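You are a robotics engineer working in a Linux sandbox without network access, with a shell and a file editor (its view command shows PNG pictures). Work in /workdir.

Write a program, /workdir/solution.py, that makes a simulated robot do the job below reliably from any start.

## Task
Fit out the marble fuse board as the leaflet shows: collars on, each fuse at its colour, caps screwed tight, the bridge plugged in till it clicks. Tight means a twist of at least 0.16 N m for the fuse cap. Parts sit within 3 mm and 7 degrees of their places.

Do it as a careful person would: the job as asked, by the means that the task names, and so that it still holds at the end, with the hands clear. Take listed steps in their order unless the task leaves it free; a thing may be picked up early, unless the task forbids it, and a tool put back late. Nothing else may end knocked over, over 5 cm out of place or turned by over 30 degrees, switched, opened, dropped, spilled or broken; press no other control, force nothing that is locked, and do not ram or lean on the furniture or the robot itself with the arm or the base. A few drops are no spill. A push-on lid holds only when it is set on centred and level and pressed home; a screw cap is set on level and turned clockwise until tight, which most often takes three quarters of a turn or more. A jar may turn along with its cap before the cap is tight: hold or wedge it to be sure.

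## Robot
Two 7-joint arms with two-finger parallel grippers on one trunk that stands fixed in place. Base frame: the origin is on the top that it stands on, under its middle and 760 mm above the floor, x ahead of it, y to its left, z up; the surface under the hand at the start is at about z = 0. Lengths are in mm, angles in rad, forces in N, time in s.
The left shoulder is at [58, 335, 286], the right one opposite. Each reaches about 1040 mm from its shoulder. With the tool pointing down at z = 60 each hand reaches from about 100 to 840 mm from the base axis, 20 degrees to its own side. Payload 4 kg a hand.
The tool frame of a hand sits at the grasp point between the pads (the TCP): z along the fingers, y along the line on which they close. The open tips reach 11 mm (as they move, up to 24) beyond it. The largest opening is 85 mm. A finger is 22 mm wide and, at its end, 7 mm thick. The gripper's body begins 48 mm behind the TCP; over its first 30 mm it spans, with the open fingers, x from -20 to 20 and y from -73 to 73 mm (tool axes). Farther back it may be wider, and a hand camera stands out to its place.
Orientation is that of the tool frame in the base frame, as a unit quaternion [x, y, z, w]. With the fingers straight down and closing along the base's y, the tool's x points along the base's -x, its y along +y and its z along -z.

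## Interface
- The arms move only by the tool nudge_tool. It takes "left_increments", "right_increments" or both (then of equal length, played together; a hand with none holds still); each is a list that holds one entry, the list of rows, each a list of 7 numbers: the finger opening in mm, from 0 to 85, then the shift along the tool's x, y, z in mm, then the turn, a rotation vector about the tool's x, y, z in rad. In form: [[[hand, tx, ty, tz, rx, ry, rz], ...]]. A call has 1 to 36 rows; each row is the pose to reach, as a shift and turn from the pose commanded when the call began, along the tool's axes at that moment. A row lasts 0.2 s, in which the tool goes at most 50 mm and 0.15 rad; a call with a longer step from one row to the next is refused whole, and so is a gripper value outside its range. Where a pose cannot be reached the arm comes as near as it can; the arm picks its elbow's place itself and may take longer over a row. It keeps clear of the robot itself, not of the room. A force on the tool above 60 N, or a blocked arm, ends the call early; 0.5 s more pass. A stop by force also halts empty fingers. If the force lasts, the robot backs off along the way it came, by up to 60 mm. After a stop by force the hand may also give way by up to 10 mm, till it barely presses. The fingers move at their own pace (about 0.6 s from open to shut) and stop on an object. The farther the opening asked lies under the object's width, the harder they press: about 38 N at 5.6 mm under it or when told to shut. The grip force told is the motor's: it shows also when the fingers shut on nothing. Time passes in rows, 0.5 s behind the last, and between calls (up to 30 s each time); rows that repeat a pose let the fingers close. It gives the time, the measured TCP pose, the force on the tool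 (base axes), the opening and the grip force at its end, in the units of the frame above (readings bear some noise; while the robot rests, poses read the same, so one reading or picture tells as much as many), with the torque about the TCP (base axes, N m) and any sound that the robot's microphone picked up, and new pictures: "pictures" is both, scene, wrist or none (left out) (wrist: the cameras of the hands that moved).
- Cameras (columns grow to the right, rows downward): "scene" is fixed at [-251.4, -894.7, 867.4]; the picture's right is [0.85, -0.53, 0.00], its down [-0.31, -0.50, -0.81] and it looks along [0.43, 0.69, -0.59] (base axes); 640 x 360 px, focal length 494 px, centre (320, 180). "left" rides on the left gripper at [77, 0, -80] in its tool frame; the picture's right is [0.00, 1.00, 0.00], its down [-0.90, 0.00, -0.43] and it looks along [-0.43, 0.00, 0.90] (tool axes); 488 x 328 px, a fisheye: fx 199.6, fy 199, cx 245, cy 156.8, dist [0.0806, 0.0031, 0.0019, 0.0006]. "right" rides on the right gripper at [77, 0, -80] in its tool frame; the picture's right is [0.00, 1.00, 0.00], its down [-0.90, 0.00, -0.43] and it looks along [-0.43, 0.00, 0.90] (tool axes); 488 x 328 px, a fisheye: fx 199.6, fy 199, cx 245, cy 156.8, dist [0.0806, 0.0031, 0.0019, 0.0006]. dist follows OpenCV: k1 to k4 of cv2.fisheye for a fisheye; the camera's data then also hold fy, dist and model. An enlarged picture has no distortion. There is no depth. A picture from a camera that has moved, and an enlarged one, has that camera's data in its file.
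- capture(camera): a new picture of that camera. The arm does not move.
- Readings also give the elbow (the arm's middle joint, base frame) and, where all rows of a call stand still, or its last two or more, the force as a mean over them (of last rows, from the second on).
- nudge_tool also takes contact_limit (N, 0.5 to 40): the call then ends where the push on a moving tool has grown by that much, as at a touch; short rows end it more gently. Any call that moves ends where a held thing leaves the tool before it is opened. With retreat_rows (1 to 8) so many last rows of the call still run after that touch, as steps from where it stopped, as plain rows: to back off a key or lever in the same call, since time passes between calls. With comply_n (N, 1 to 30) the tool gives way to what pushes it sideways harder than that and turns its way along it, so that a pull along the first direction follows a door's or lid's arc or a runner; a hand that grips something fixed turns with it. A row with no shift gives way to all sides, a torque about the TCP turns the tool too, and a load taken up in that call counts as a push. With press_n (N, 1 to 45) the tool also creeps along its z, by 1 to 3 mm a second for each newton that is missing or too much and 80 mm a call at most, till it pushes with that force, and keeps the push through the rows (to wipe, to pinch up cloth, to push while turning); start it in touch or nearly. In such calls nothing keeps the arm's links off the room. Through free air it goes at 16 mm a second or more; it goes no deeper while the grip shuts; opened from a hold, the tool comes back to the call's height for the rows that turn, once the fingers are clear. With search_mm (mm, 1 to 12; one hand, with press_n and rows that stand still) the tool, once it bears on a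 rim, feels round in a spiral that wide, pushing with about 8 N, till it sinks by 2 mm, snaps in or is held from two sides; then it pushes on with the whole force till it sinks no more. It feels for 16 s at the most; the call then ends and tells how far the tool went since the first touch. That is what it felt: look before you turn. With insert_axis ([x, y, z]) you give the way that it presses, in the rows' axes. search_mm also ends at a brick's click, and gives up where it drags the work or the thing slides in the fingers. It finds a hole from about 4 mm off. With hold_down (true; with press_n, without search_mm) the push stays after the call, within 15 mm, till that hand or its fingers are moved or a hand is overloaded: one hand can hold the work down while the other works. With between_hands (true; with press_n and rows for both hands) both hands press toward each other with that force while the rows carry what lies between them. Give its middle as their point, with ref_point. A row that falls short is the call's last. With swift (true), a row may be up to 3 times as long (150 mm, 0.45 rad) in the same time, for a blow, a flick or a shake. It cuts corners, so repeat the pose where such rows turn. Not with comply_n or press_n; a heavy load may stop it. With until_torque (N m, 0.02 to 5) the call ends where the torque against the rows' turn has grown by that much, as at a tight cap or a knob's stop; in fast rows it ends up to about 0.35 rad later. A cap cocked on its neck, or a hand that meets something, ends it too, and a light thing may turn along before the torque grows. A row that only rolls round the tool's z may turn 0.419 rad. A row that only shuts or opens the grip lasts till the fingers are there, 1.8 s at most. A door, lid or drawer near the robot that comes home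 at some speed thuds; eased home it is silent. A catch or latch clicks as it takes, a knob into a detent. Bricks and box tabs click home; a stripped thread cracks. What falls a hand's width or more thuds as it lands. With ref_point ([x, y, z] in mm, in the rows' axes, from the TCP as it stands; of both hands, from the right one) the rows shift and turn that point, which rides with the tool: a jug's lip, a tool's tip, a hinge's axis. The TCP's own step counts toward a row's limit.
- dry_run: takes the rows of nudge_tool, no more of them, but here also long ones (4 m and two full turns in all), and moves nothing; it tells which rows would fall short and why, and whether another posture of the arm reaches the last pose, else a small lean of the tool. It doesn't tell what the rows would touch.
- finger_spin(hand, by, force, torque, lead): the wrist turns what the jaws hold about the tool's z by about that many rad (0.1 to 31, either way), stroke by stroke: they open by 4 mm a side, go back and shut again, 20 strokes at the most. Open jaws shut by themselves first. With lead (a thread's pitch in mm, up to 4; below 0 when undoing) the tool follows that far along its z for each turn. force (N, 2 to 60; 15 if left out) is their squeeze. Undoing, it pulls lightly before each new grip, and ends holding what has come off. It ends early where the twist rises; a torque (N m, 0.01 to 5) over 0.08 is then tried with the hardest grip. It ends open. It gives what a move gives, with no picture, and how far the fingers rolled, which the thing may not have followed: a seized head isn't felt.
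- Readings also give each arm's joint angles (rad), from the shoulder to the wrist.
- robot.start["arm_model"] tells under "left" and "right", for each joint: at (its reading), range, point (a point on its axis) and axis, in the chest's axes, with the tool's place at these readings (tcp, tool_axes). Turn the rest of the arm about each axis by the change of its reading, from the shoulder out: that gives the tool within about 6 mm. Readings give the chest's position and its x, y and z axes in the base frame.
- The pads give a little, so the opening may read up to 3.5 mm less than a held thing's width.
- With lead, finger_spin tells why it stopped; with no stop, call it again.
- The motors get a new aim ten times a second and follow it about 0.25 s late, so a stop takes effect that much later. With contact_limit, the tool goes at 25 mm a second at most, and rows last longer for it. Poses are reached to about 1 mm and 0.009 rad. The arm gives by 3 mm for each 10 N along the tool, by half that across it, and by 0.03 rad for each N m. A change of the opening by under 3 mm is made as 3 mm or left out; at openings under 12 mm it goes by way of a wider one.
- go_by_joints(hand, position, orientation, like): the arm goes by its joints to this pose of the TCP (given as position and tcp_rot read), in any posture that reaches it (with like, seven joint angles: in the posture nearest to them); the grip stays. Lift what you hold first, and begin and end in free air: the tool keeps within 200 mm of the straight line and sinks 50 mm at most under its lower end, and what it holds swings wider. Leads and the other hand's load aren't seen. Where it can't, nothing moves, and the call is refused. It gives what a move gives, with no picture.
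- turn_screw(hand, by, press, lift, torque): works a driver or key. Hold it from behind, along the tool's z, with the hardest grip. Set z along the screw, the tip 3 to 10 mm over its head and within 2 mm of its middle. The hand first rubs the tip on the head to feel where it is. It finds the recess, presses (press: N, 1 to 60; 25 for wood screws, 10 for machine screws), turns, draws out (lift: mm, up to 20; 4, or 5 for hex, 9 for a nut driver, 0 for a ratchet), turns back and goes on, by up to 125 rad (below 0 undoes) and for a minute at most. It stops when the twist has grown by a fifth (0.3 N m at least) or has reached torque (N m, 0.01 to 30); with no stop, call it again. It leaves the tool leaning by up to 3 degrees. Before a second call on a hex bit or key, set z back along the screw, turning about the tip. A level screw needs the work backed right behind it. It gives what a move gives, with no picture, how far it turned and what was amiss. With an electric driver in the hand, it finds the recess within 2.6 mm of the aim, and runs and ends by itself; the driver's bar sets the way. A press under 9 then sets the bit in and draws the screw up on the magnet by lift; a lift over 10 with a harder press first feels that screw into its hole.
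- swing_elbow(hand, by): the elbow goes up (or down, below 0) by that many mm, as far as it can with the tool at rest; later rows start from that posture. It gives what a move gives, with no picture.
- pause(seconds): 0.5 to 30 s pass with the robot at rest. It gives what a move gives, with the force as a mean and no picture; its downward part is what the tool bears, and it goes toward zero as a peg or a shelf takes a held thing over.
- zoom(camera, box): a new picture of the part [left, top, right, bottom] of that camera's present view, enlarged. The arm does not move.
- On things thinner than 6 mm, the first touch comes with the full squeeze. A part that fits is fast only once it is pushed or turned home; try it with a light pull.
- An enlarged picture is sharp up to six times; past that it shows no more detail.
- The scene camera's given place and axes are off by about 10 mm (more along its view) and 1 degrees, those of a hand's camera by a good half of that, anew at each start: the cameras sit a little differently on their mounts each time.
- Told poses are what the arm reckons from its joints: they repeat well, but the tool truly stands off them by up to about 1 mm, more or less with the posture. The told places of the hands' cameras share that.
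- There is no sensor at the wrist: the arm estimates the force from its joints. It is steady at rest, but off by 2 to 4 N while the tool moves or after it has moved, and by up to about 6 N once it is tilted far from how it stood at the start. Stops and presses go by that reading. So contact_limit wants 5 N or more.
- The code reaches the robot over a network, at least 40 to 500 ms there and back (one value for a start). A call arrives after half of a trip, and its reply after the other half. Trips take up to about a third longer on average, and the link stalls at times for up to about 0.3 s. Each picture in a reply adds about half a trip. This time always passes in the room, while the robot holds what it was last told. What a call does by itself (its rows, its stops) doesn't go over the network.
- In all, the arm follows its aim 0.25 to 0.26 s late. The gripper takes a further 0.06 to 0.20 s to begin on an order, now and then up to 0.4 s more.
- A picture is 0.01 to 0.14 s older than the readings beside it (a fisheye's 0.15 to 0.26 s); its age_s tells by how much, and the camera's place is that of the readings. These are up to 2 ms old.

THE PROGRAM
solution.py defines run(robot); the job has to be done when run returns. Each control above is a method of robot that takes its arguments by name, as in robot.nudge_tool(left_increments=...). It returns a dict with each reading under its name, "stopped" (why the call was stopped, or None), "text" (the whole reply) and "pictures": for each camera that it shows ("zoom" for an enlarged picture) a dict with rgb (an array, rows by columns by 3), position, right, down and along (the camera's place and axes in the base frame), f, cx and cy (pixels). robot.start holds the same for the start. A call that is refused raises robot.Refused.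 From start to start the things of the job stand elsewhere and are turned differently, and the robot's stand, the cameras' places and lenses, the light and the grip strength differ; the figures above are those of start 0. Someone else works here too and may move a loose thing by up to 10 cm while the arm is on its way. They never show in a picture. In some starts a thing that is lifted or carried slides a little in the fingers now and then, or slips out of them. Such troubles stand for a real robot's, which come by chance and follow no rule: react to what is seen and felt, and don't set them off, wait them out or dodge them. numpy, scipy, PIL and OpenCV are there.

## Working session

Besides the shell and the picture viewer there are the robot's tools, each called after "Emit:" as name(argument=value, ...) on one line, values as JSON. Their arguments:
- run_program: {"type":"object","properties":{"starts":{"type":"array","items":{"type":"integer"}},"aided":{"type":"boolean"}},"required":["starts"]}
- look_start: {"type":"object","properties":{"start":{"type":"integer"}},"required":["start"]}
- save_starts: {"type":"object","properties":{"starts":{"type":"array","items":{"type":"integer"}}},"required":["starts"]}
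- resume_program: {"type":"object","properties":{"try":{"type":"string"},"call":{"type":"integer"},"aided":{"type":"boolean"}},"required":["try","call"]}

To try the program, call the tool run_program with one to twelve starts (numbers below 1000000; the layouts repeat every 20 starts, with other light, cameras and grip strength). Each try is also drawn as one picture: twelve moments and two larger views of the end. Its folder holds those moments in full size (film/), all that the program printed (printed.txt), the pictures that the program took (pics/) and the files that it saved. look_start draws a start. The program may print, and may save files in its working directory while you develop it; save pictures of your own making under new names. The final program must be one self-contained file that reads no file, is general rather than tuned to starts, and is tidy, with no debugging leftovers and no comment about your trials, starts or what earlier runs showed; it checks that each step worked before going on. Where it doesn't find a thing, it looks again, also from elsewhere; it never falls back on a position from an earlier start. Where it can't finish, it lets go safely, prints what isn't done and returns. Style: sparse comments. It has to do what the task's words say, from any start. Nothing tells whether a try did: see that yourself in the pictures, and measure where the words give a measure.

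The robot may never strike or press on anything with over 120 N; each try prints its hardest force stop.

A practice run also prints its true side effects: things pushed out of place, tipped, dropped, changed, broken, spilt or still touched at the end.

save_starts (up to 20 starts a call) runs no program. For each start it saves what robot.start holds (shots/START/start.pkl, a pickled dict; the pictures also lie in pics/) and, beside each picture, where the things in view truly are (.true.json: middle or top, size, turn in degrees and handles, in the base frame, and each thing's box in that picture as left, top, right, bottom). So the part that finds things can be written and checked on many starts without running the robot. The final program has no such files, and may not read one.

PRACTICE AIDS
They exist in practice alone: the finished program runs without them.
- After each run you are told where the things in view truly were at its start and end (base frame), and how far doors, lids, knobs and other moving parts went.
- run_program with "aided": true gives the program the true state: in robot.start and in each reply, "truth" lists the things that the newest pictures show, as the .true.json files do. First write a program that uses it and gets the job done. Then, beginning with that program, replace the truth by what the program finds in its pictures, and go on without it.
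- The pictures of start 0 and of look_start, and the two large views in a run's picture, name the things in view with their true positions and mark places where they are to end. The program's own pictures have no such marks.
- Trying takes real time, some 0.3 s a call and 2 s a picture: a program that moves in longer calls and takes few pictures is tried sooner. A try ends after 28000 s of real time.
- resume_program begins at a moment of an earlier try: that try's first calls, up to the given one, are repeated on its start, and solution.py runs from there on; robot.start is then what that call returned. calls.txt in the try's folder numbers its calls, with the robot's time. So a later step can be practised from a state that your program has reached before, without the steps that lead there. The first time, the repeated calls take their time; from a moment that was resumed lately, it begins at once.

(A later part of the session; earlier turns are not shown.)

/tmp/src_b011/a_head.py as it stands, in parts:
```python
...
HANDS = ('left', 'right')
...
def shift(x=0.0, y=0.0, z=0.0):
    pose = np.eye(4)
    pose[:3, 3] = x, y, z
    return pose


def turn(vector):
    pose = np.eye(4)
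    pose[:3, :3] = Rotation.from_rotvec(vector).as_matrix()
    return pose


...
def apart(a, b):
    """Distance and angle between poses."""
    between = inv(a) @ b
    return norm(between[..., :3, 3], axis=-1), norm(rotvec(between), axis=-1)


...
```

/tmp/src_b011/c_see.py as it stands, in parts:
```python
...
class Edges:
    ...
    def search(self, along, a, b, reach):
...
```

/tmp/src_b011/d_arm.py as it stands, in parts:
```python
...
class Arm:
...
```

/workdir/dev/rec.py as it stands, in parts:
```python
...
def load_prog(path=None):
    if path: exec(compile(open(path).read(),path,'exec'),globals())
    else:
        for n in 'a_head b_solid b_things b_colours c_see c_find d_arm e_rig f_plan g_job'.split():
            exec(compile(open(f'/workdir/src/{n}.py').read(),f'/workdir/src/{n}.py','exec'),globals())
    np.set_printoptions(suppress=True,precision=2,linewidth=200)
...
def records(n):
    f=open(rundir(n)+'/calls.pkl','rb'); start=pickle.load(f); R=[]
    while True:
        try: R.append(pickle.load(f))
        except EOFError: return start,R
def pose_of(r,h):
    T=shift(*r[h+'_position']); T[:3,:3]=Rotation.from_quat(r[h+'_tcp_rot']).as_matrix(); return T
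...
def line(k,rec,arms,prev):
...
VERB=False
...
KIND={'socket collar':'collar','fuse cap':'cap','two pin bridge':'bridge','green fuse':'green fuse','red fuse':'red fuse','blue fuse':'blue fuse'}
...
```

View /workdir/runs/011_start202/film.png

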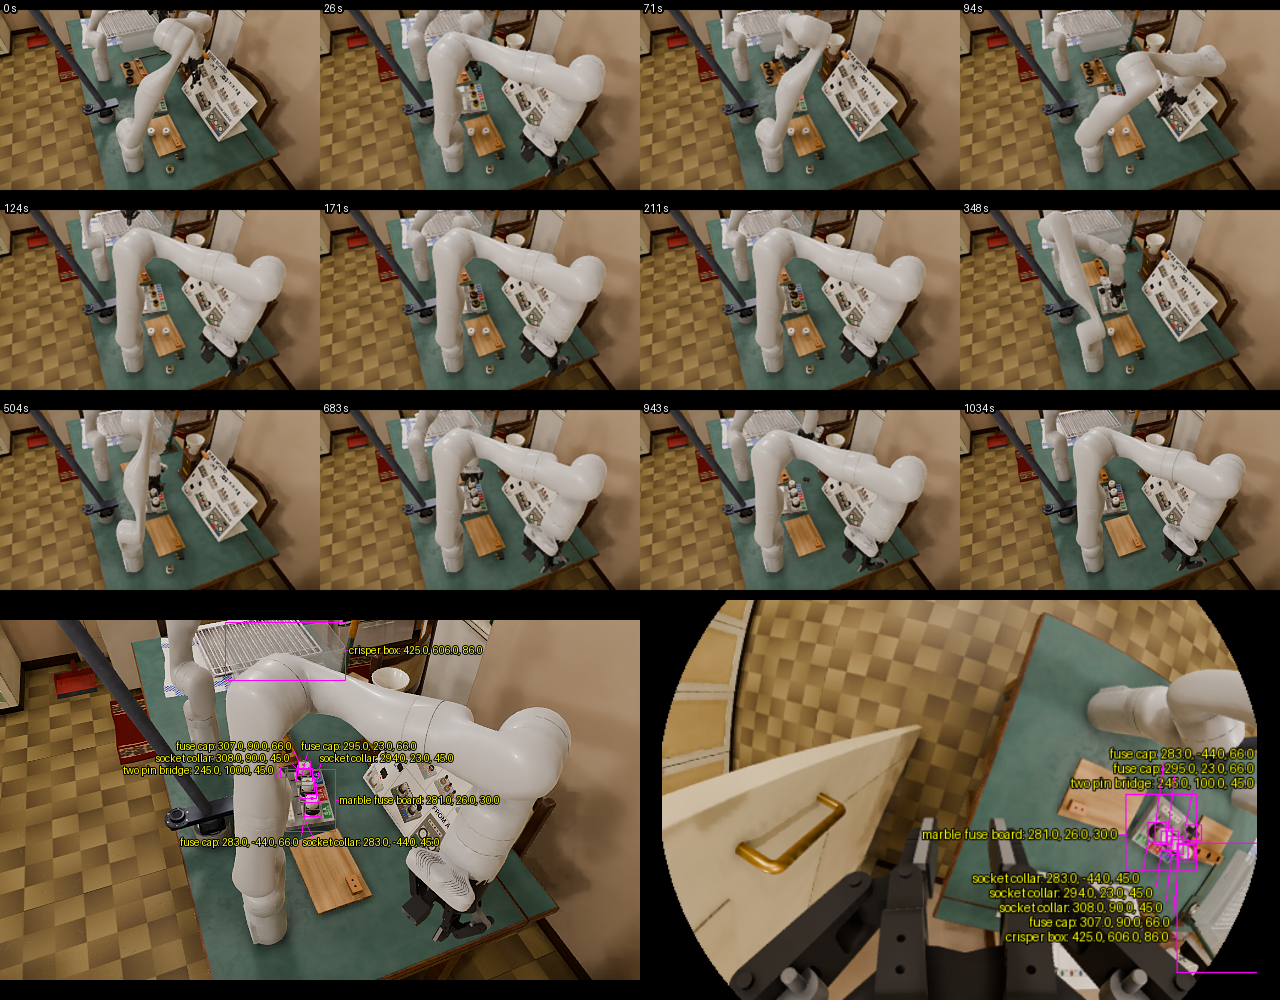

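```bash
cd /workdir; python3 - <<'EOF'
exec(open('/workdir/dev/rec.py').read().split("if __name__")[0])
load_prog()
import collections,json
for n in [202,204,205,206,208,209,210,211,213,214,216,217]:
    start,R=records(n); D={}
    for r in [start]+[x[2] for x in R]:
        if isinstance(r,dict):
            for t in r.get('truth') or []:
                D.setdefault(t['name'],t)
    print(n,[k for k in D if k not in KIND])
    for k,t in D.items():
        if re.search('door|pantry|chair|wall',k): print('   ',{a:b for a,b in t.items() if a!='box'})
EOF
ls runs/011_start202 runs/011_start202/film
```

```text
202 ['marble fuse board', 'coffee mill crank', 'fuse board leaflet', 'nutcracker lever', 'cap board', 'nutcracker', 'fuse rack', 'crisper box']
204 ['marble fuse board', 'nutcracker lever', 'coffee mill crank', 'nutcracker', 'fuse board leaflet', 'fuse rack', 'cap board', 'crisper box']
205 ['marble fuse board', 'nutcracker lever', 'fuse rack', 'coffee mill crank', 'nutcracker', 'crisper box', 'cap board', 'fuse board leaflet']
206 ['marble fuse board', 'coffee mill crank', 'nutcracker lever', 'fuse rack', 'cap board', 'nutcracker', 'fuse board leaflet', 'crisper box']
208 ['marble fuse board', 'coffee mill crank', 'nutcracker lever', 'fuse board leaflet', 'nutcracker', 'fuse rack', 'cap board', 'crisper box', 'tea towel']
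209 ['marble fuse board', 'nutcracker lever', 'nutcracker', 'coffee mill crank', 'fuse rack', 'crisper box', 'cap board', 'fuse board leaflet', 'ice tray', 'divider rack', 'drying board']
210 ['marble fuse board', 'nutcracker lever', 'coffee mill crank', 'fuse rack', 'nutcracker', 'cap board', 'fuse board leaflet', 'crisper box']
211 ['marble fuse board', 'coffee mill crank', 'nutcracker lever', 'fuse rack', 'nutcracker', 'cap board', 'crisper box', 'fuse board leaflet']
213 ['marble fuse board', 'coffee mill crank', 'nutcracker lever', 'fuse board leaflet', 'nutcracker', 'crisper box', 'fuse rack', 'cap board', 'pantry door']
    {'name': 'pantry door', 'centre': [743.0, -918.0, 268.0], 'handles': [[392.0, -786.0, 280.0], [368.0, -922.0, 280.0]], 'moves': 'turns', 'axis': [0.0, 0.0, -1.0], 'pivot': [1186.0, -975.0, -760.0], 'now': 100.0, 'shut_open': [0.0, 105.0]}
214 ['marble fuse board', 'nutcracker lever', 'coffee mill crank', 'nutcracker', 'fuse rack', 'crisper box', 'cap board', 'fuse board leaflet', 'tea towel']
216 ['marble fuse board', 'coffee mill crank', 'nutcracker lever', 'fuse board leaflet', 'nutcracker', 'fuse rack', 'cap board', 'crisper box']
217 ['marble fuse board', 'coffee mill crank', 'fuse board leaflet', 'nutcracker lever', 'cap board', 'fuse rack', 'nutcracker', 'crisper box']
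runs/011_start202:
calls.pkl
calls.txt
film
film.png
pics
printed.txt
program.py
solution.py

runs/011_start202/film:
00_0s.png
01_26s.png
02_71s.png
03_94s.png
04_124s.png
05_171s.png
06_211s.png
07_348s.png
08_504s.png
09_683s.png
10_943s.png
11_1034s.png
```

```bash
cd /workdir; cat > /tmp/short.py <<'EOF'
exec(open('/workdir/dev/rec.py').read().split("if __name__")[0])
load_prog(); VERB=True
for n in sys.argv[1:]:
    start,R=records(n); arms={h:Arm(start,h) for h in HANDS}; print('==',n); prev=start
    for k,rec in enumerate(R):
        name,kw,r,st,_=rec
        if isinstance(r,str):
            h=kw['hand']; print(line(k,rec,arms,None),np.round(kw['position']),np.round(kw['like'],1),'from',np.round(prev[h+'_position']),np.round(prev[h+'_joint angles'],1)); continue
        if name in('zoom','dry_run'): continue
        goal=None
        if name=='go_by_joints':
            h=kw['hand']; goal=shift(*kw['position']); goal[:3,:3]=Rotation.from_quat(kw['orientation']).as_matrix()
        elif name=='nudge_tool' and not r['stopped']:
            h=[h for h in HANDS if h+'_increments' in kw][0]; x=kw[h+'_increments'][0][-1]; goal=pose_of(prev,h)@shift(*x[1:4])@turn(x[4:])
        if goal is not None:
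            far,ang=apart(goal,pose_of(r,h))
            if (far>7 or ang>.07) and 'press_n' not in kw: print(line(k,rec,arms,None)[:260],'MISS %.0f %.2f'%(far,ang),np.round(kw.get('like',0),1),'from',np.round(prev[h+'_position']),np.round(prev[h+'_joint angles'],1))
        prev=r
EOF
python3 /tmp/short.py 202 204 205 206 208 209 210 211 213 214 216 217 | sed 's/  */ /g' | cut -c1-400
```

```text
== 202
318 go_by_joints by_joints<travel<go<pass_over REFUSED it found no way there; nothing moved [ 393. -128. 185.] [ 0.2 0.6 -0.9 2.1 -0.5 -0.3 1.9] from [ 397. -142. 185.] [ 0.2 0.7 -0.9 2.1 2.4 0.3 -1. ]
321 go_by_joints by_joints<travel<go<pass_over REFUSED it found no way there; nothing moved [372. -84. 195.] [ 0.1 0.5 -0.9 2.1 3.4 -0.1 -1.8] from [376. -91. 193.] [ 0.1 0.5 -0.9 2.1 0.7 0.1 0.9]
455 1011.0 nudge rise<insert r n2 [246 100 89] w28 F[0 1 0] Tz-0.08 sw-0.52 q[ 0.7 0.8 -0.7 1.7 0.6 0.9 -0.3] MISS 14 0.00 0 from [246. 101. 68.] [ 0.7 0.8 -0.7 1.7 0.7 0.8 -0.4]
== 204
== 205
419 989.8 nudge rise<insert l n2 [399 90 88] w28 F[ 0 1 -1] Tz-0.12 sw0.14 q[ 0.5 0.6 -0.2 1.9 0.2 0.6 -0.7] MISS 14 0.01 0 from [399. 90. 71.] [ 0.5 0.6 -0.2 1.9 0.2 0.6 -0.7]
== 206
315 852.7 nudge rise<insert l n2 [291 -30 88] w50 F[ 1 -2 0] Tz-0.02 sw0.59 q[ 0.8 0.9 -0.7 1.5 0.7 1.4 0. ] MISS 14 0.02 0 from [290. -32. 74.] [ 0.8 1. -0.7 1.5 0.7 1.4 -0. ]
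328 882.0 nudge rise<press_home r n3 [292 -22 132] w0 F[ 0 0 -1] Tz-0.39 sw-0.82 q[ 0.2 0.8 -1.2 1.9 0.9 1.1 -0.6] MISS 18 0.01 0 from [292. -22. 90.] [ 0.2 0.9 -1.2 2. 1. 1. -0.6]
== 208
310 go_by_joints by_joints<travel<go<pass_over REFUSED it found no way there; nothing moved [341. -13. 226.] [-0.5 0.5 -1. 2.2 2.1 -0.4 -0. ] from [ 459. -181. 153.] [-0.8 0.6 -1. 2.3 1.5 -0. 0.7]
311 go_by_joints by_joints<travel<go<pass_over REFUSED it found no way there; nothing moved [291. -13. 226.] [-0.6 0.4 -1.1 2.4 1.9 -0.4 0.1] from [ 459. -181. 153.] [-0.8 0.6 -1. 2.3 1.5 -0. 0.7]
341 756.5 nudge feel<insert l n4 [268 118 102] w40 F[ 1 -1 -1] Tz-0.01 sw0.61 q[ 0.2 0.6 -1.2 2.5 1.5 0.8 -2.3] left hand out of reach, approached as far as the arm can: row 1 (row 1: joint 4 at its end (1 is at the should MISS 25 0.03 0 from [268. 119. 102.] [ 0.2 0.6 -1.2 2.5 1.5 0.8 -2.3]
343 go_by_joints by_joints<travel<go<insert REFUSED it found no way there; nothing moved [272. 129. 166.] [-0.1 0.5 -1.3 2.1 0.6 1. 0.2] from [268. 118. 167.] [-0.2 0.4 -1.5 2.4 1.1 0.9 -1.8]
344 go_by_joints by_joints<travel<go<insert REFUSED it found no way there; nothing moved [272. 129. 166.] [-0.1 0.5 -1.3 2.1 0.6 1. 0.2] from [268. 118. 167.] [-0.2 0.4 -1.5 2.4 1.1 0.9 -1.8]
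388 851.1 nudge rise<insert l n2 [277 115 92] w28 F[ 0 -1 -3] Tz-0.04 sw0.14 q[ 0.5 0.4 -0.3 2.3 0.2 0.5 0.9] MISS 10 0.01 0 from [277. 116. 76.] [ 0.6 0.4 -0.3 2.3 0.3 0.4 0.8]
== 209
344 833.1 nudge rise<insert l n2 [348 112 88] w50 F[ 1 0 -1] Tz-0.18 sw0.11 q[ 0.5 0.5 -0.2 2.1 0.2 0.5 -0.2] MISS 13 0.01 0 from [347. 112. 68.] [ 0.5 0.5 -0.2 2.2 0.2 0.4 -0.2]
== 210
371 946.6 nudge rise<insert l n2 [355 -97 86] w50 F[ 0 1 -1] Tz-0.06 sw0.78 q[ 0.4 1. -0.9 1.3 0.6 1.2 1.9] MISS 16 0.01 0 from [354. -96. 71.] [ 0.5 1. -0.9 1.4 0.6 1.2 1.9]
== 211
196 440.6 nudge rise<insert r n2 [354 -16 126] w47 F[0 1 1] Tz-0.09 sw-0.29 q[ 0.6 0.6 -0.5 1.8 0.5 1. 0.8] MISS 7 0.01 0 from [359. -13. 98.] [ 0.6 0.6 -0.4 1.8 0.5 0.9 0.8]
305 785.5 nudge rise<insert l n2 [291 40 91] w28 F[ 0 -1 2] Tz-0.19 sw0.50 q[ 0.3 0.6 -0.8 2.1 0.7 0.7 -0.1] MISS 11 0.00 0 from [290. 41. 71.] [ 0.3 0.7 -0.8 2.1 0.7 0.7 -0.2]
== 213
361 867.2 nudge rise<insert l n2 [343 35 86] w51 F[-2 0 -1] Tz-0.07 sw0.39 q[ 0.4 0.6 -0.6 2. 0.6 0.7 0.2] MISS 14 0.01 0 from [343. 35. 69.] [ 0.4 0.7 -0.6 2. 0.6 0.7 0.2]
== 214
183 365.1 nudge rise<insert r n2 [266 78 128] w48 F[-1 0 1] Tz-0.04 sw-0.44 q[ 0.5 0.8 -0.6 1.6 0.1 1.1 -1.2] MISS 8 0.01 0 from [272. 82. 98.] [ 0.6 0.8 -0.6 1.6 0.1 1. -1.2]
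== 216
320 856.0 nudge rise<insert l n2 [313 -23 89] w50 F[-1 0 1] Tz-0.05 sw0.55 q[ 0.5 0.7 -0.8 1.9 0.9 0.9 1.1] MISS 13 0.01 0 from [312. -23. 77.] [ 0.6 0.8 -0.8 1.9 1. 0.9 1. ]
== 217
```

```bash
cd /workdir; python3 dev/rec.py 205 410 424 | sed 's/  */ /g'| cut -c1-300; python3 dev/rec.py 206 305 332 | sed 's/  */ /g'| cut -c1-300;  python3 dev/rec.py 217 312 324 | sed 's/  */ /g'| cut -c1-300; python3 - <<'EOF'
exec(open('/workdir/dev/rec.py').read().split("if __name__")[0])
load_prog(); s,R=records(205)
for k in (416,417): print(R[k][1], R[k][2]['text'][:900])
EOF
```

```text
410 977.5 nudge travel<park<pass_over r n15 [ 249 -620 449] w52 F[1 0 0] Tz-0.13 sw0.14 
411 980.3 nudge travel<go<insert l n10 [400 88 157] w18 F[2 2 0] Tz-0.04 sw0.15 
412 0.0 zoom look<look<aim<insert l
413 0.0 dry_r reaches<insert every row is in reach
414 982.6 nudge insert l n4 [400 90 96] w18 F[0 1 0] Tz0.04 sw0.15 
415 0.0 zoom look<look<aim<insert l
416 985.4 nudge feel<insert l n4 [399 90 73] w18 F[0 2 0] Tz-0.01 sw0.14 stopped in row 4 (left hand): the force on the tool changed by as much as was asked; the commanded pose now li
417 987.1 nudge press<insert l n5 [399 90 71] w18 F[-9 7 33] Tz0.04 sw0.14 heard: snap
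418 988.7 nudge fingers<release<insert l n1 [399 90 71] w28 F[ 0 1 -1] Tz-0.01 sw0.14 
419 989.8 nudge rise<insert l n2 [399 90 88] w28 F[ 0 1 -1] Tz-0.12 sw0.14 
420 991.1 nudge rise<withdraw l n3 [400 90 135] w28 F[ 1 0 -2] Tz-0.09 sw0.14 
421 994.0 nudge travel<go<inspect l n10 [399 90 150] w28 F[0 1 0] Tz0.07 sw-0.01 
422 0.0 zoom look<look<fit_in<height_in<inspect l
423 998.8 nudge travel<park<end l n18 [250 622 448] w28 F[ 0 1 -1] Tz-0.01 sw-0.15 
305 832.1 nudge travel<go<insert l n12 [269 33 156] w40 F[ 1 -2 0] Tz0.09 sw0.46 
306 835.2 nudge travel<go<insert l n11 [291 -32 157] w40 F[ 1 -1 1] Tz0.01 sw0.59 
307 0.0 zoom look<look<aim<insert l
308 0.0 dry_r reaches<insert every row is in reach
309 837.8 nudge insert l n4 [291 -32 97] w40 F[ 0 -2 2] Tz-0.02 sw0.61 
310 0.0 zoom look<look<aim<insert l
311 840.1 nudge feel<insert l n4 [291 -32 87] w40 F[ 2 -2 2] Tz0.11 sw0.61 stopped in row 3 (left hand): the force on the tool changed by as much as was asked; the commanded pose now li
312 847.5 nudge press<insert l n5 [291 -31 74] w40 F[2 0 4] Tz0.10 sw0.59 the left tool went since the first touch: [0.0, 1.9, -12.8] | stopped in row 5 (left hand): it sank and bears again, or is held from two sides; the commanded pose is now th
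313 849.4 nudge press<insert l n5 [291 -32 74] w40 F[-1 5 32] Tz0.13 sw0.59 
314 851.4 nudge fingers<release<insert l n1 [290 -32 74] w50 F[ 1 -2 2] Tz0.00 sw0.59 
315 852.7 nudge rise<insert l n2 [291 -30 88] w50 F[ 1 -2 0] Tz-0.02 sw0.59 
316 854.2 nudge rise<withdraw l n3 [290 -31 134] w50 F[0 0 1] Tz-0.11 sw0.58 
317 858.6 nudge travel<park<go<inspect l n17 [471 348 301] w50 F[ 0 -3 0] Tz-0.11 sw0.12 
318 862.9 nudge travel<park<go<inspect l n17 [252 621 450] w50 F[ 2 -2 0] Tz-0.06 sw-0.07 
319 866.9 nudge travel<go<inspect r n15 [ 460 -351 293] w55 F[0 0 0] Tz0.03 sw-0.39 
320 870.8 nudge travel<go<inspect r n15 [291 -23 152] w55 F[1 0 0] Tz0.04 sw-0.79 
321 0.0 zoom look<look<fit_in<height_in<inspect r
322 873.2 nudge travel<go<press_home r n3 [292 -22 130] w40 F[ 0 -2 1] Tz0.15 sw-0.82 
323 0.0 zoom look<look<fit_in<height_in<press_home r
324 875.3 nudge fingers<press_home r n1 [292 -22 130] w0 F[-1 -1 1] Tz0.11 sw-0.82 
325 876.5 nudge press_home r n2 [291 -22 114] w0 F[-1 -1 2] Tz0.14 sw-0.82 
326 878.6 nudge feel<press_home r n4 [292 -22 91] w0 F[ 0 -1 2] Tz0.15 sw-0.82 stopped in row 4 (right hand): the force on the tool changed by as much as was asked; the commanded pose now l
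327 880.5 nudge press<press_home r n5 [292 -22 90] w0 F[ -4 -10 46] Tz0.14 sw-0.82 heard: snap
328 882.0 nudge rise<press_home r n3 [292 -22 132] w0 F[ 0 0 -1] Tz-0.39 sw-0.82 
329 883.0 nudge rise<withdraw r n1 [292 -22 135] w0 F[ 0 0 -1] Tz-0.36 sw-0.82 
330 887.3 nudge travel<park<end r n16 [ 446 -399 295] w0 F[ 1 0 -1] Tz-0.09 sw-0.38 
331 891.2 nudge travel<park<end r n15 [ 249 -620 450] w0 F[1 0 0] Tz-0.07 sw-0.07 
312 0.0 zoom look<look<aim<insert l
313 748.6 nudge insert l n2 [221 -62 86] w40 F[-1 -2 0] Tz-0.07 sw0.30 
314 0.0 zoom look<look<aim<insert l
315 750.1 nudge insert l n2 [222 -60 82] w40 F[-1 -3 4] Tz-0.05 sw0.29 
316 0.0 zoom look<look<aim<insert l
317 751.6 nudge feel<insert l n4 [222 -59 82] w40 F[-1 -2 0] Tz-0.18 sw0.29 stopped in row 1 (left hand): the force on the tool changed by as much as was asked; the commanded pose now li
318 757.7 nudge press<insert l n5 [221 -65 68] w40 F[ 0 -4 0] Tz-0.09 sw0.29 the left tool went since the first touch: [-1.8, -5.4, -14.0] | heard: snap | stopped in row 5 (left hand): it sank and bears again, or is held from two sides; the commanded pose is now th
319 758.8 nudge fingers<release<insert l n1 [221 -65 68] w50 F[ 0 -2 -1] Tz-0.11 sw0.29 
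320 759.9 nudge rise<insert l n2 [221 -65 101] w50 F[ 0 -2 -3] Tz-0.23 sw0.29 
321 761.0 nudge rise<withdraw<end l n2 [221 -64 132] w50 F[ 0 -1 -2] Tz-0.20 sw0.29 
322 765.4 nudge travel<park<end l n18 [482 314 293] w50 F[ 2 -2 -2] Tz-0.10 sw-0.04 
323 769.7 nudge travel<park<end l n18 [251 620 451] w50 F[ 1 -1 -2] Tz-0.15 sw-0.15 
{'left_increments': [[[0.0, -0.08417911380541909, -0.08397057364251737, 6.246376273630474, -0.00417147903693598, 0.01407450984445515, 0.0004777164251952313], [0.0, -0.1430326630297145, -0.20013879369776078, 14.796059753206464, -0.00417147903693598, 0.01407450984445515, 0.0004777164251952313], [0.0, -0.20188621225406678, -0.3163070137530042, 23.345743232782453, -0.00417147903693598, 0.01407450984445515, 0.0004777164251952313], [0.0, -0.21909348713057852, -0.35027163476141254, 25.845452352777016, -0.00417147903693598, 0.01407450984445515, 0.0004777164251952313]]], 'contact_limit': 8.0} t: 985.4
left_position: [398.8, 89.8, 72.9]
left_tcp_rot: [0.998, -0.064, 0.007, 0.007]
left_force: [0.1, 2.3, 0.4]
left_torque: [-0.24, 0.03, -0.01]
left_width: 18.0
left_gripper_force: 39.7
left_joint angles: [0.456, 0.59, -0.215, 1.948, 0.199, 0.606, -0.67]
left_elbow: [271.0, 233.0, 636.0]
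right_position: [249.3, -620.4, 449.3]
right_tcp_rot: [-0.147, 0.986, -0.011, -0.072]
right_force: [0.0, -0.1, -1.0]
right_torque: [-0.07, 0.21, 0.04]
right_width: 51.6
right_gripper_force: 0.1
right_joint angles: [-0.257, 0.133, 0.754, 1.3, 0.049, 1.782, -1.827]
right_elbow: [116.0, -352.1, 701.9]
left joints allow a turn about the tool's z of: [4.712, -3.665]
chest position: [0.0, 0.1, 286.0]
chest axes: [[1.0, 0.0, 0.0], [0.0, 1.0, 0.0], [0.0, 0.0, 1.0]]
stopped in row 4 (left hand): the force on the tool changed by as much as was asked; the commanded pose now lies on the row's line, as far alon
{'left_increments': [[[0.0, 0.0, 0.0, 0.0, 0.0, 0.0, 0.0], [0.0, 0.0, 0.0, 0.0, 0.0, 0.0, 0.0], [0.0, 0.0, 0.0, 0.0, 0.0, 0.0, 0.0], [0.0, 0.0, 0.0, 0.0, 0.0, 0.0, 0.0], [0.0, 0.0, 0.0, 0.0, 0.0, 0.0, 0.0]]], 'press_n': 32, 'insert_axis': [-0.014865056718769686, -0.013073411464530024, 0.9998040388003175]} t: 987.1
left_position: [399.2, 89.8, 71.0]
left_tcp_rot: [0.998, -0.063, 0.005, 0.006]
left_force: [-9.2, 6.9, 33.3]
left_mean force: [-6.81, 5.72, 24.99]
left_torque: [0.16, 0.1, 0.04]
left_width: 18.0
left_gripper_force: 40.0
left_joint angles: [0.461, 0.595, -0.211, 1.944, 0.201, 0.607, -0.674]
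left_elbow: [273.1, 230.9, 635.0]
right_position: [249.2, -620.4, 449.3]
right_tcp_rot: [-0.147, 0.986, -0.011, -0.071]
right_force: [0.1, -0.1, -0.9]
right_mean force: [-0.01, -0.09, -0.97]
right_torque: [-0.07, 0.23, 0.04]
right_width: 51.6
right_gripper_force: 0.0
right_joint angles: [-0.257, 0.133, 0.754, 1.3, 0.049, 1.782, -1.827]
right_elbow: [116.0, -352.1, 701.9]
left joints allow a turn about the tool's z of: [4.712, -3.665]
chest position: [-0.1, 0.1, 286.0]
chest axes: [[1.0, 0.0, 0.0005], [0.0, 1.0, 0.0001], [-0.0005, -0.0001, 1.0]]
heard: snap
```

```bash
cd /workdir; python3 dev/rec.py 202 305 464 | sed 's/  */ /g'| cut -c1-200 | grep -v "examine<take_stock" | head -130
```

```text
305 710.1 nudge travel<go<fetch l n13 [ 284 -373 157] w59 F[-1 -1 -3] Tz0.05 sw0.53 
306 0.0 zoom look<look<examine<fetch l
307 0.0 dry_r reaches<take<fetch every row is in reach
308 716.7 nudge take<fetch l n6 [ 285 -372 49] w59 F[-2 -1 -1] Tz-0.14 sw0.50 
309 718.2 nudge feel<take<fetch l n3 [ 283 -374 28] w59 F[ 0 -1 0] Tz-0.26 sw0.52 
310 719.9 nudge fingers<take<fetch l n1 [ 283 -373 27] w42 F[ 0 -1 0] Tz-0.25 sw0.52 
311 721.0 nudge feel<take<fetch l n2 [ 283 -374 39] w42 F[-1 0 -3] Tz-0.07 sw0.52 
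312 723.1 go_by by_joints<travel<go<pass_over l n0 [ 282 -374 162] w42 F[-1 -2 -3] Tz-0.19 sw0.54 
313 725.2 go_by by_joints<travel<go<pass_over l n0 [ 335 -328 164] w42 F[-2 -1 -1] Tz0.01 sw0.51 
314 727.1 go_by by_joints<travel<go<pass_over l n0 [ 380 -263 168] w42 F[ 0 -3 -2] Tz0.13 sw0.51 
315 729.4 go_by by_joints<travel<go<pass_over l n0 [ 399 -209 170] w42 F[-1 -4 -2] Tz0.31 sw0.51 
316 732.4 go_by by_joints<travel<go<pass_over l n0 [ 399 -155 170] w42 F[-1 -2 -3] Tz0.19 sw0.51 
317 733.4 go_by by_joints<travel<go<pass_over l n0 [ 397 -142 185] w42 F[ 0 -3 -3] Tz0.22 sw0.55 
318 go_by_joints by_joints<travel<go<pass_over REFUSED it found no way there; nothing moved
319 737.3 go_by by_joints<travel<go<pass_over l n0 [ 384 -108 191] w42 F[-1 -1 -3] Tz-0.09 sw0.47 
320 741.1 go_by by_joints<travel<go<pass_over l n0 [376 -91 193] w42 F[-1 -1 -1] Tz0.13 sw0.44 
321 go_by_joints by_joints<travel<go<pass_over REFUSED it found no way there; nothing moved
322 743.3 go_by by_joints<travel<go<pass_over l n0 [401 -72 211] w42 F[-2 -2 -3] Tz0.19 sw0.34 
323 747.8 go_by by_joints<travel<go<pass_over l n0 [368 -9 227] w42 F[ 0 -2 -2] Tz0.08 sw0.16 
324 749.2 go_by by_joints<travel<go<pass_over l n0 [340 15 227] w42 F[ 0 -1 -1] Tz-0.06 sw0.10 
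325 749.9 nudge travel<go<pass_over l n1 [340 14 227] w42 F[ 0 -2 -2] Tz0.00 sw0.10 
326 753.9 nudge travel<pass_over r n17 [337 -85 285] w54 F[-2 3 0] Tz-0.28 sw-0.07 
327 0.0 zoom look<look<pass_over l
328 0.0 zoom look<look<pass_over r
329 0.0 dry_r reaches<pass_over every row is in reach
330 755.5 nudge pass_over r n3 [342 -46 251] w54 F[-1 2 1] Tz-0.25 sw-0.15 
331 757.4 nudge feel<pass_over r n4 [341 -21 232] w54 F[0 4 1] Tz-0.09 sw-0.19 
332 759.1 nudge fingers<pass_over r n1 [342 -20 232] w40 F[1 4 0] Tz0.25 sw-0.19 
333 760.2 nudge fingers<pass_over l n1 [340 14 226] w54 F[-1 0 -1] Tz0.09 sw0.10 
334 761.6 nudge pass_over l n4 [337 73 274] w54 F[-3 -2 -2] Tz0.18 sw0.05 
335 766.2 go_by by_joints<travel<park<pass_over l n0 [605 618 449] w54 F[ 1 -3 -1] Tz0.24 sw0.06 
336 770.7 go_by by_joints<travel<park<pass_over l n0 [270 663 438] w54 F[-1 -1 -1] Tz0.09 sw0.08 
337 772.1 go_by by_joints<travel<park<pass_over l n0 [250 620 451] w54 F[-2 0 0] Tz-0.08 sw0.09 
338 772.9 nudge travel<park<pass_over l n1 [250 619 450] w54 F[-2 1 -2] Tz-0.06 sw0.09 
339 775.9 nudge travel<go<insert r n12 [249 100 181] w40 F[0 0 0] Tz-0.06 sw-0.20 
340 0.0 zoom look<look<aim<insert r
341 777.5 nudge travel<go<insert r n4 [259 96 215] w40 F[0 1 0] Tz-0.11 sw-0.13 
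342 0.0 zoom look<look<aim<insert r
343 0.0 dry_r reaches<insert every row is in reach
344 779.3 nudge insert r n5 [255 94 127] w40 F[-1 1 2] Tz0.18 sw-0.12 
345 0.0 zoom look<look<aim<insert r
346 781.2 nudge feel<insert r n4 [257 93 102] w40 F[0 1 0] Tz0.07 sw-0.11 
347 782.8 nudge press<insert r n5 [257 93 74] w40 F[-1 -1 5] Tz0.06 sw-0.11 
348 784.1 nudge fingers<release<insert r n1 [256 93 73] w50 F[-1 0 0] Tz0.03 sw-0.11 
349 785.1 nudge rise<insert r n2 [256 93 99] w50 F[ 0 1 -1] Tz-0.28 sw-0.11 
350 0.0 zoom look<look<fit_in<height_in<insert r
351 786.5 nudge rise<withdraw r n3 [257 94 158] w50 F[1 2 0] Tz-0.14 sw-0.11 
352 789.5 nudge travel<park<go<inspect r n11 [ 423 -294 307] w50 F[ 0 2 -1] Tz-0.06 sw0.04 
353 792.2 nudge travel<park<go<inspect r n11 [ 250 -620 450] w50 F[0 2 0] Tz0.02 sw0.16 
354 796.4 nudge travel<go<inspect l n18 [245 101 156] w54 F[ 1 0 -2] Tz-0.15 sw0.36 
355 0.0 zoom look<look<fit_in<height_in<inspect l
356 0.0 zoom look<look<fit_in<inspect l
357 803.5 go_by by_joints<travel<go<survey<choose<fetc l n0 [292 92 227] w54 F[-1 0 -2] Tz0.01 sw0.42 
358 810.1 go_by by_joints<travel<go<survey<choose<fetc l n0 [339 88 299] w54 F[-1 0 -3] Tz-0.14 sw0.46 
359 810.9 nudge travel<go<survey<choose<fetch l n1 [339 89 300] w54 F[ 0 -1 -2] Tz-0.16 sw0.46 
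360 0.0 zoom look<look<survey<choose<fetch l
361 0.0 zoom look<look<take_stock<survey<choose<fetl
367 820.5 nudge travel<go<survey<choose<fetch l n7 [362 342 298] w54 F[-2 -2 -2] Tz-0.03 sw0.48 
368 0.0 zoom look<look<survey<choose<fetch l
369 0.0 zoom look<look<take_stock<survey<choose<fetl
375 834.2 nudge travel<park<go<survey<choose<fetch l n20 [348 511 377] w54 F[-2 -3 -2] Tz-0.12 sw0.13 
376 838.6 nudge travel<park<go<survey<choose<fetch l n19 [251 620 451] w54 F[ 0 -1 -2] Tz0.00 sw0.01 
377 843.2 nudge travel<go<survey<choose<fetch r n20 [ 354 -496 368] w50 F[0 2 0] Tz0.09 sw0.08 
378 847.5 nudge travel<go<survey<choose<fetch r n19 [ 357 -339 293] w50 F[-1 3 0] Tz0.07 sw-0.08 
379 0.0 zoom look<look<survey<choose<fetch r
380 0.0 zoom look<look<take_stock<survey<choose<fetr
384 860.3 go_by by_joints<travel<go<fetch r n0 [ 376 -275 199] w50 F[ 0 0 -1] Tz0.13 sw-0.19 
385 863.9 go_by by_joints<travel<go<fetch r n0 [ 398 -189 170] w50 F[ 1 0 -1] Tz0.03 sw-0.26 
386 869.3 go_by by_joints<travel<go<fetch r n0 [288 55 162] w50 F[1 2 0] Tz-0.17 sw-0.40 
387 870.5 go_by by_joints<travel<go<fetch r n0 [264 75 159] w50 F[ 0 1 -1] Tz-0.07 sw-0.41 
388 871.8 nudge travel<go<fetch r n1 [264 75 160] w53 F[0 1 0] Tz-0.17 sw-0.41 
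389 0.0 zoom look<look<examine<fetch r
390 876.4 nudge travel<park<go<fetch r n12 [ 479 -336 310] w53 F[-1 2 -1] Tz0.08 sw-0.14 
391 879.2 nudge travel<park<go<fetch r n11 [ 251 -620 452] w53 F[0 1 0] Tz-0.04 sw0.02 
392 883.1 nudge travel<go<fetch l n13 [437 415 214] w57 F[ 0 -2 0] Tz-0.07 sw0.23 
393 886.1 nudge travel<go<fetch l n12 [271 93 158] w57 F[ 1 -1 -1] Tz-0.13 sw0.35 
394 0.0 zoom look<look<examine<fetch l
395 0.0 dry_r reaches<take<fetch every row is in reach
396 889.5 nudge take<fetch l n5 [269 91 71] w57 F[ 0 -1 -1] Tz0.03 sw0.44 
397 891.8 nudge feel<take<fetch l n3 [268 91 49] w57 F[-1 -3 -1] Tz-0.08 sw0.46 
398 893.7 nudge fingers<take<fetch l n1 [267 91 49] w40 F[-1 -2 -1] Tz-0.13 sw0.46 
399 894.8 nudge feel<take<fetch l n2 [268 91 61] w40 F[ 0 -2 -3] Tz-0.13 sw0.45 
400 899.7 nudge travel<go<pass_over l n18 [401 5 235] w40 F[-2 1 -2] Tz0.01 sw0.79 
401 904.3 nudge travel<pass_over r n20 [402 -77 299] w32 F[0 2 1] Tz-0.05 sw-0.22 
402 0.0 zoom look<look<pass_over l
403 0.0 zoom look<look<pass_over r
404 906.6 nudge withdraw r n4 [ 410 -131 360] w32 F[0 2 1] Tz-0.24 sw-0.18 
405 911.6 nudge travel<park<go<pass_over r n20 [ 250 -619 448] w32 F[ 0 2 -1] Tz0.04 sw0.01 
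406 912.6 nudge travel<go<pass_over l n2 [352 5 235] w40 F[-2 0 -2] Tz0.05 sw0.76 
407 917.2 nudge travel<pass_over r n20 [354 -77 300] w32 F[-1 2 2] Tz-0.16 sw-0.16 
408 0.0 zoom look<look<pass_over l
409 0.0 zoom look<look<pass_over r
410 919.6 nudge withdraw r n4 [ 361 -130 360] w32 F[1 3 0] Tz-0.05 sw-0.09 
411 924.7 nudge travel<park<go<put_down r n20 [ 252 -621 448] w32 F[ 0 3 -1] Tz0.10 sw-0.02 
412 927.5 nudge travel<go<put_down l n11 [411 130 165] w40 F[-1 -1 -1] Tz0.01 sw0.43 
413 933.6 nudge feel<put_down l n15 [411 131 29] w40 F[ 0 -1 5] Tz-0.03 sw0.43 
414 935.0 nudge fingers<release<put_down l n1 [411 132 29] w50 F[ 0 -3 0] Tz0.00 sw0.43 
415 936.6 nudge rise<withdraw<put_down l n5 [411 131 158] w50 F[ 0 -1 -3] Tz-0.18 sw0.42 
416 943.2 go_by by_joints<travel<go<survey<choose<fetc l n0 [418 181 229] w50 F[ 0 -2 -2] Tz-0.13 sw0.42 
417 949.5 go_by by_joints<travel<go<survey<choose<fetc l n0 [439 192 300] w50 F[-2 -1 -3] Tz-0.20 sw0.45 
418 950.3 nudge travel<go<survey<choose<fetch l n1 [439 193 300] w50 F[-2 0 -3] Tz-0.07 sw0.45 
419 0.0 zoom look<look<survey<choose<fetch l
420 0.0 zoom look<look<take_stock<survey<choose<fetl
427 963.8 nudge travel<go<fetch l n6 [427 151 156] w58 F[ 0 -1 -1] Tz-0.14 sw0.35 
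428 0.0 zoom look<look<examine<fetch l
429 0.0 dry_r reaches<take<fetch every row is in reach
430 968.9 nudge take<fetch l n6 [426 151 46] w58 F[ 0 -2 0] Tz0.01 sw0.35 
431 970.4 nudge feel<take<fetch l n3 [428 151 26] w58 F[-1 -1 -1] Tz0.06 sw0.33 
432 972.0 nudge fingers<take<fetch l n1 [428 151 26] w40 F[-1 -1 0] Tz-0.12 sw0.33 
433 973.1 nudge feel<take<fetch l n2 [427 151 39] w40 F[-1 -1 -2] Tz-0.07 sw0.34 
434 978.1 nudge travel<go<pass_over l n19 [302 101 169] w40 F[ 0 -1 -4] Tz-0.17 sw0.19 
435 982.5 nudge travel<go<pass_over l n19 [298 11 227] w40 F[-3 -2 -3] Tz0.26 sw0.09 
436 985.5 nudge travel<pass_over r n12 [ 443 -367 359] w32 F[-1 2 0] Tz-0.03 sw-0.25 
437 988.4 nudge travel<pass_over r n12 [371 -54 269] w32 F[-1 3 1] Tz0.29 sw-0.67 
438 0.0 zoom look<look<pass_over l
439 0.0 zoom look<look<pass_over r
440 0.0 dry_r reaches<pass_over every row is in reach
441 990.1 nudge pass_over r n4 [326 -40 234] w32 F[0 4 1] Tz0.38 sw-0.68 
442 992.1 nudge feel<pass_over r n4 [304 -21 219] w32 F[-1 4 2] Tz0.34 sw-0.70 
443 993.1 nudge fingers<pass_over r n1 [304 -21 219] w18 F[-2 5 2] Tz0.38 sw-0.70 
444 994.0 nudge fingers<pass_over l n1 [298 11 227] w52 F[-3 -2 -2] Tz0.03 sw0.09 
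445 995.4 nudge pass_over l n4 [316 74 264] w52 F[-2 -2 -4] Tz0.27 sw0.05 
446 999.1 nudge travel<park<pass_over l n15 [252 620 450] w52 F[-1 -1 -2] Tz-0.07 sw-0.07 
447 1002.7 nudge travel<go<insert r n15 [244 102 182] w18 F[ 0 3 -1] Tz0.00 sw-0.52 
448 0.0 zoom look<look<aim<insert r
449 0.0 dry_r reaches<insert every row is in reach
450 1004.6 nudge insert r n5 [244 100 94] w18 F[ 1 2 -1] Tz0.16 sw-0.53 
451 0.0 zoom look<look<aim<insert r
452 1006.7 nudge feel<insert r n4 [246 100 72] w18 F[-2 1 0] Tz-0.01 sw-0.52 stopped in row 4 (right hand): the force on the tool changed by as much as was asked; the commanded pose now l
453 1008.2 nudge press<insert r n5 [246 101 68] w18 F[-4 -7 28] Tz-0.04 sw-0.52 heard: snap
```

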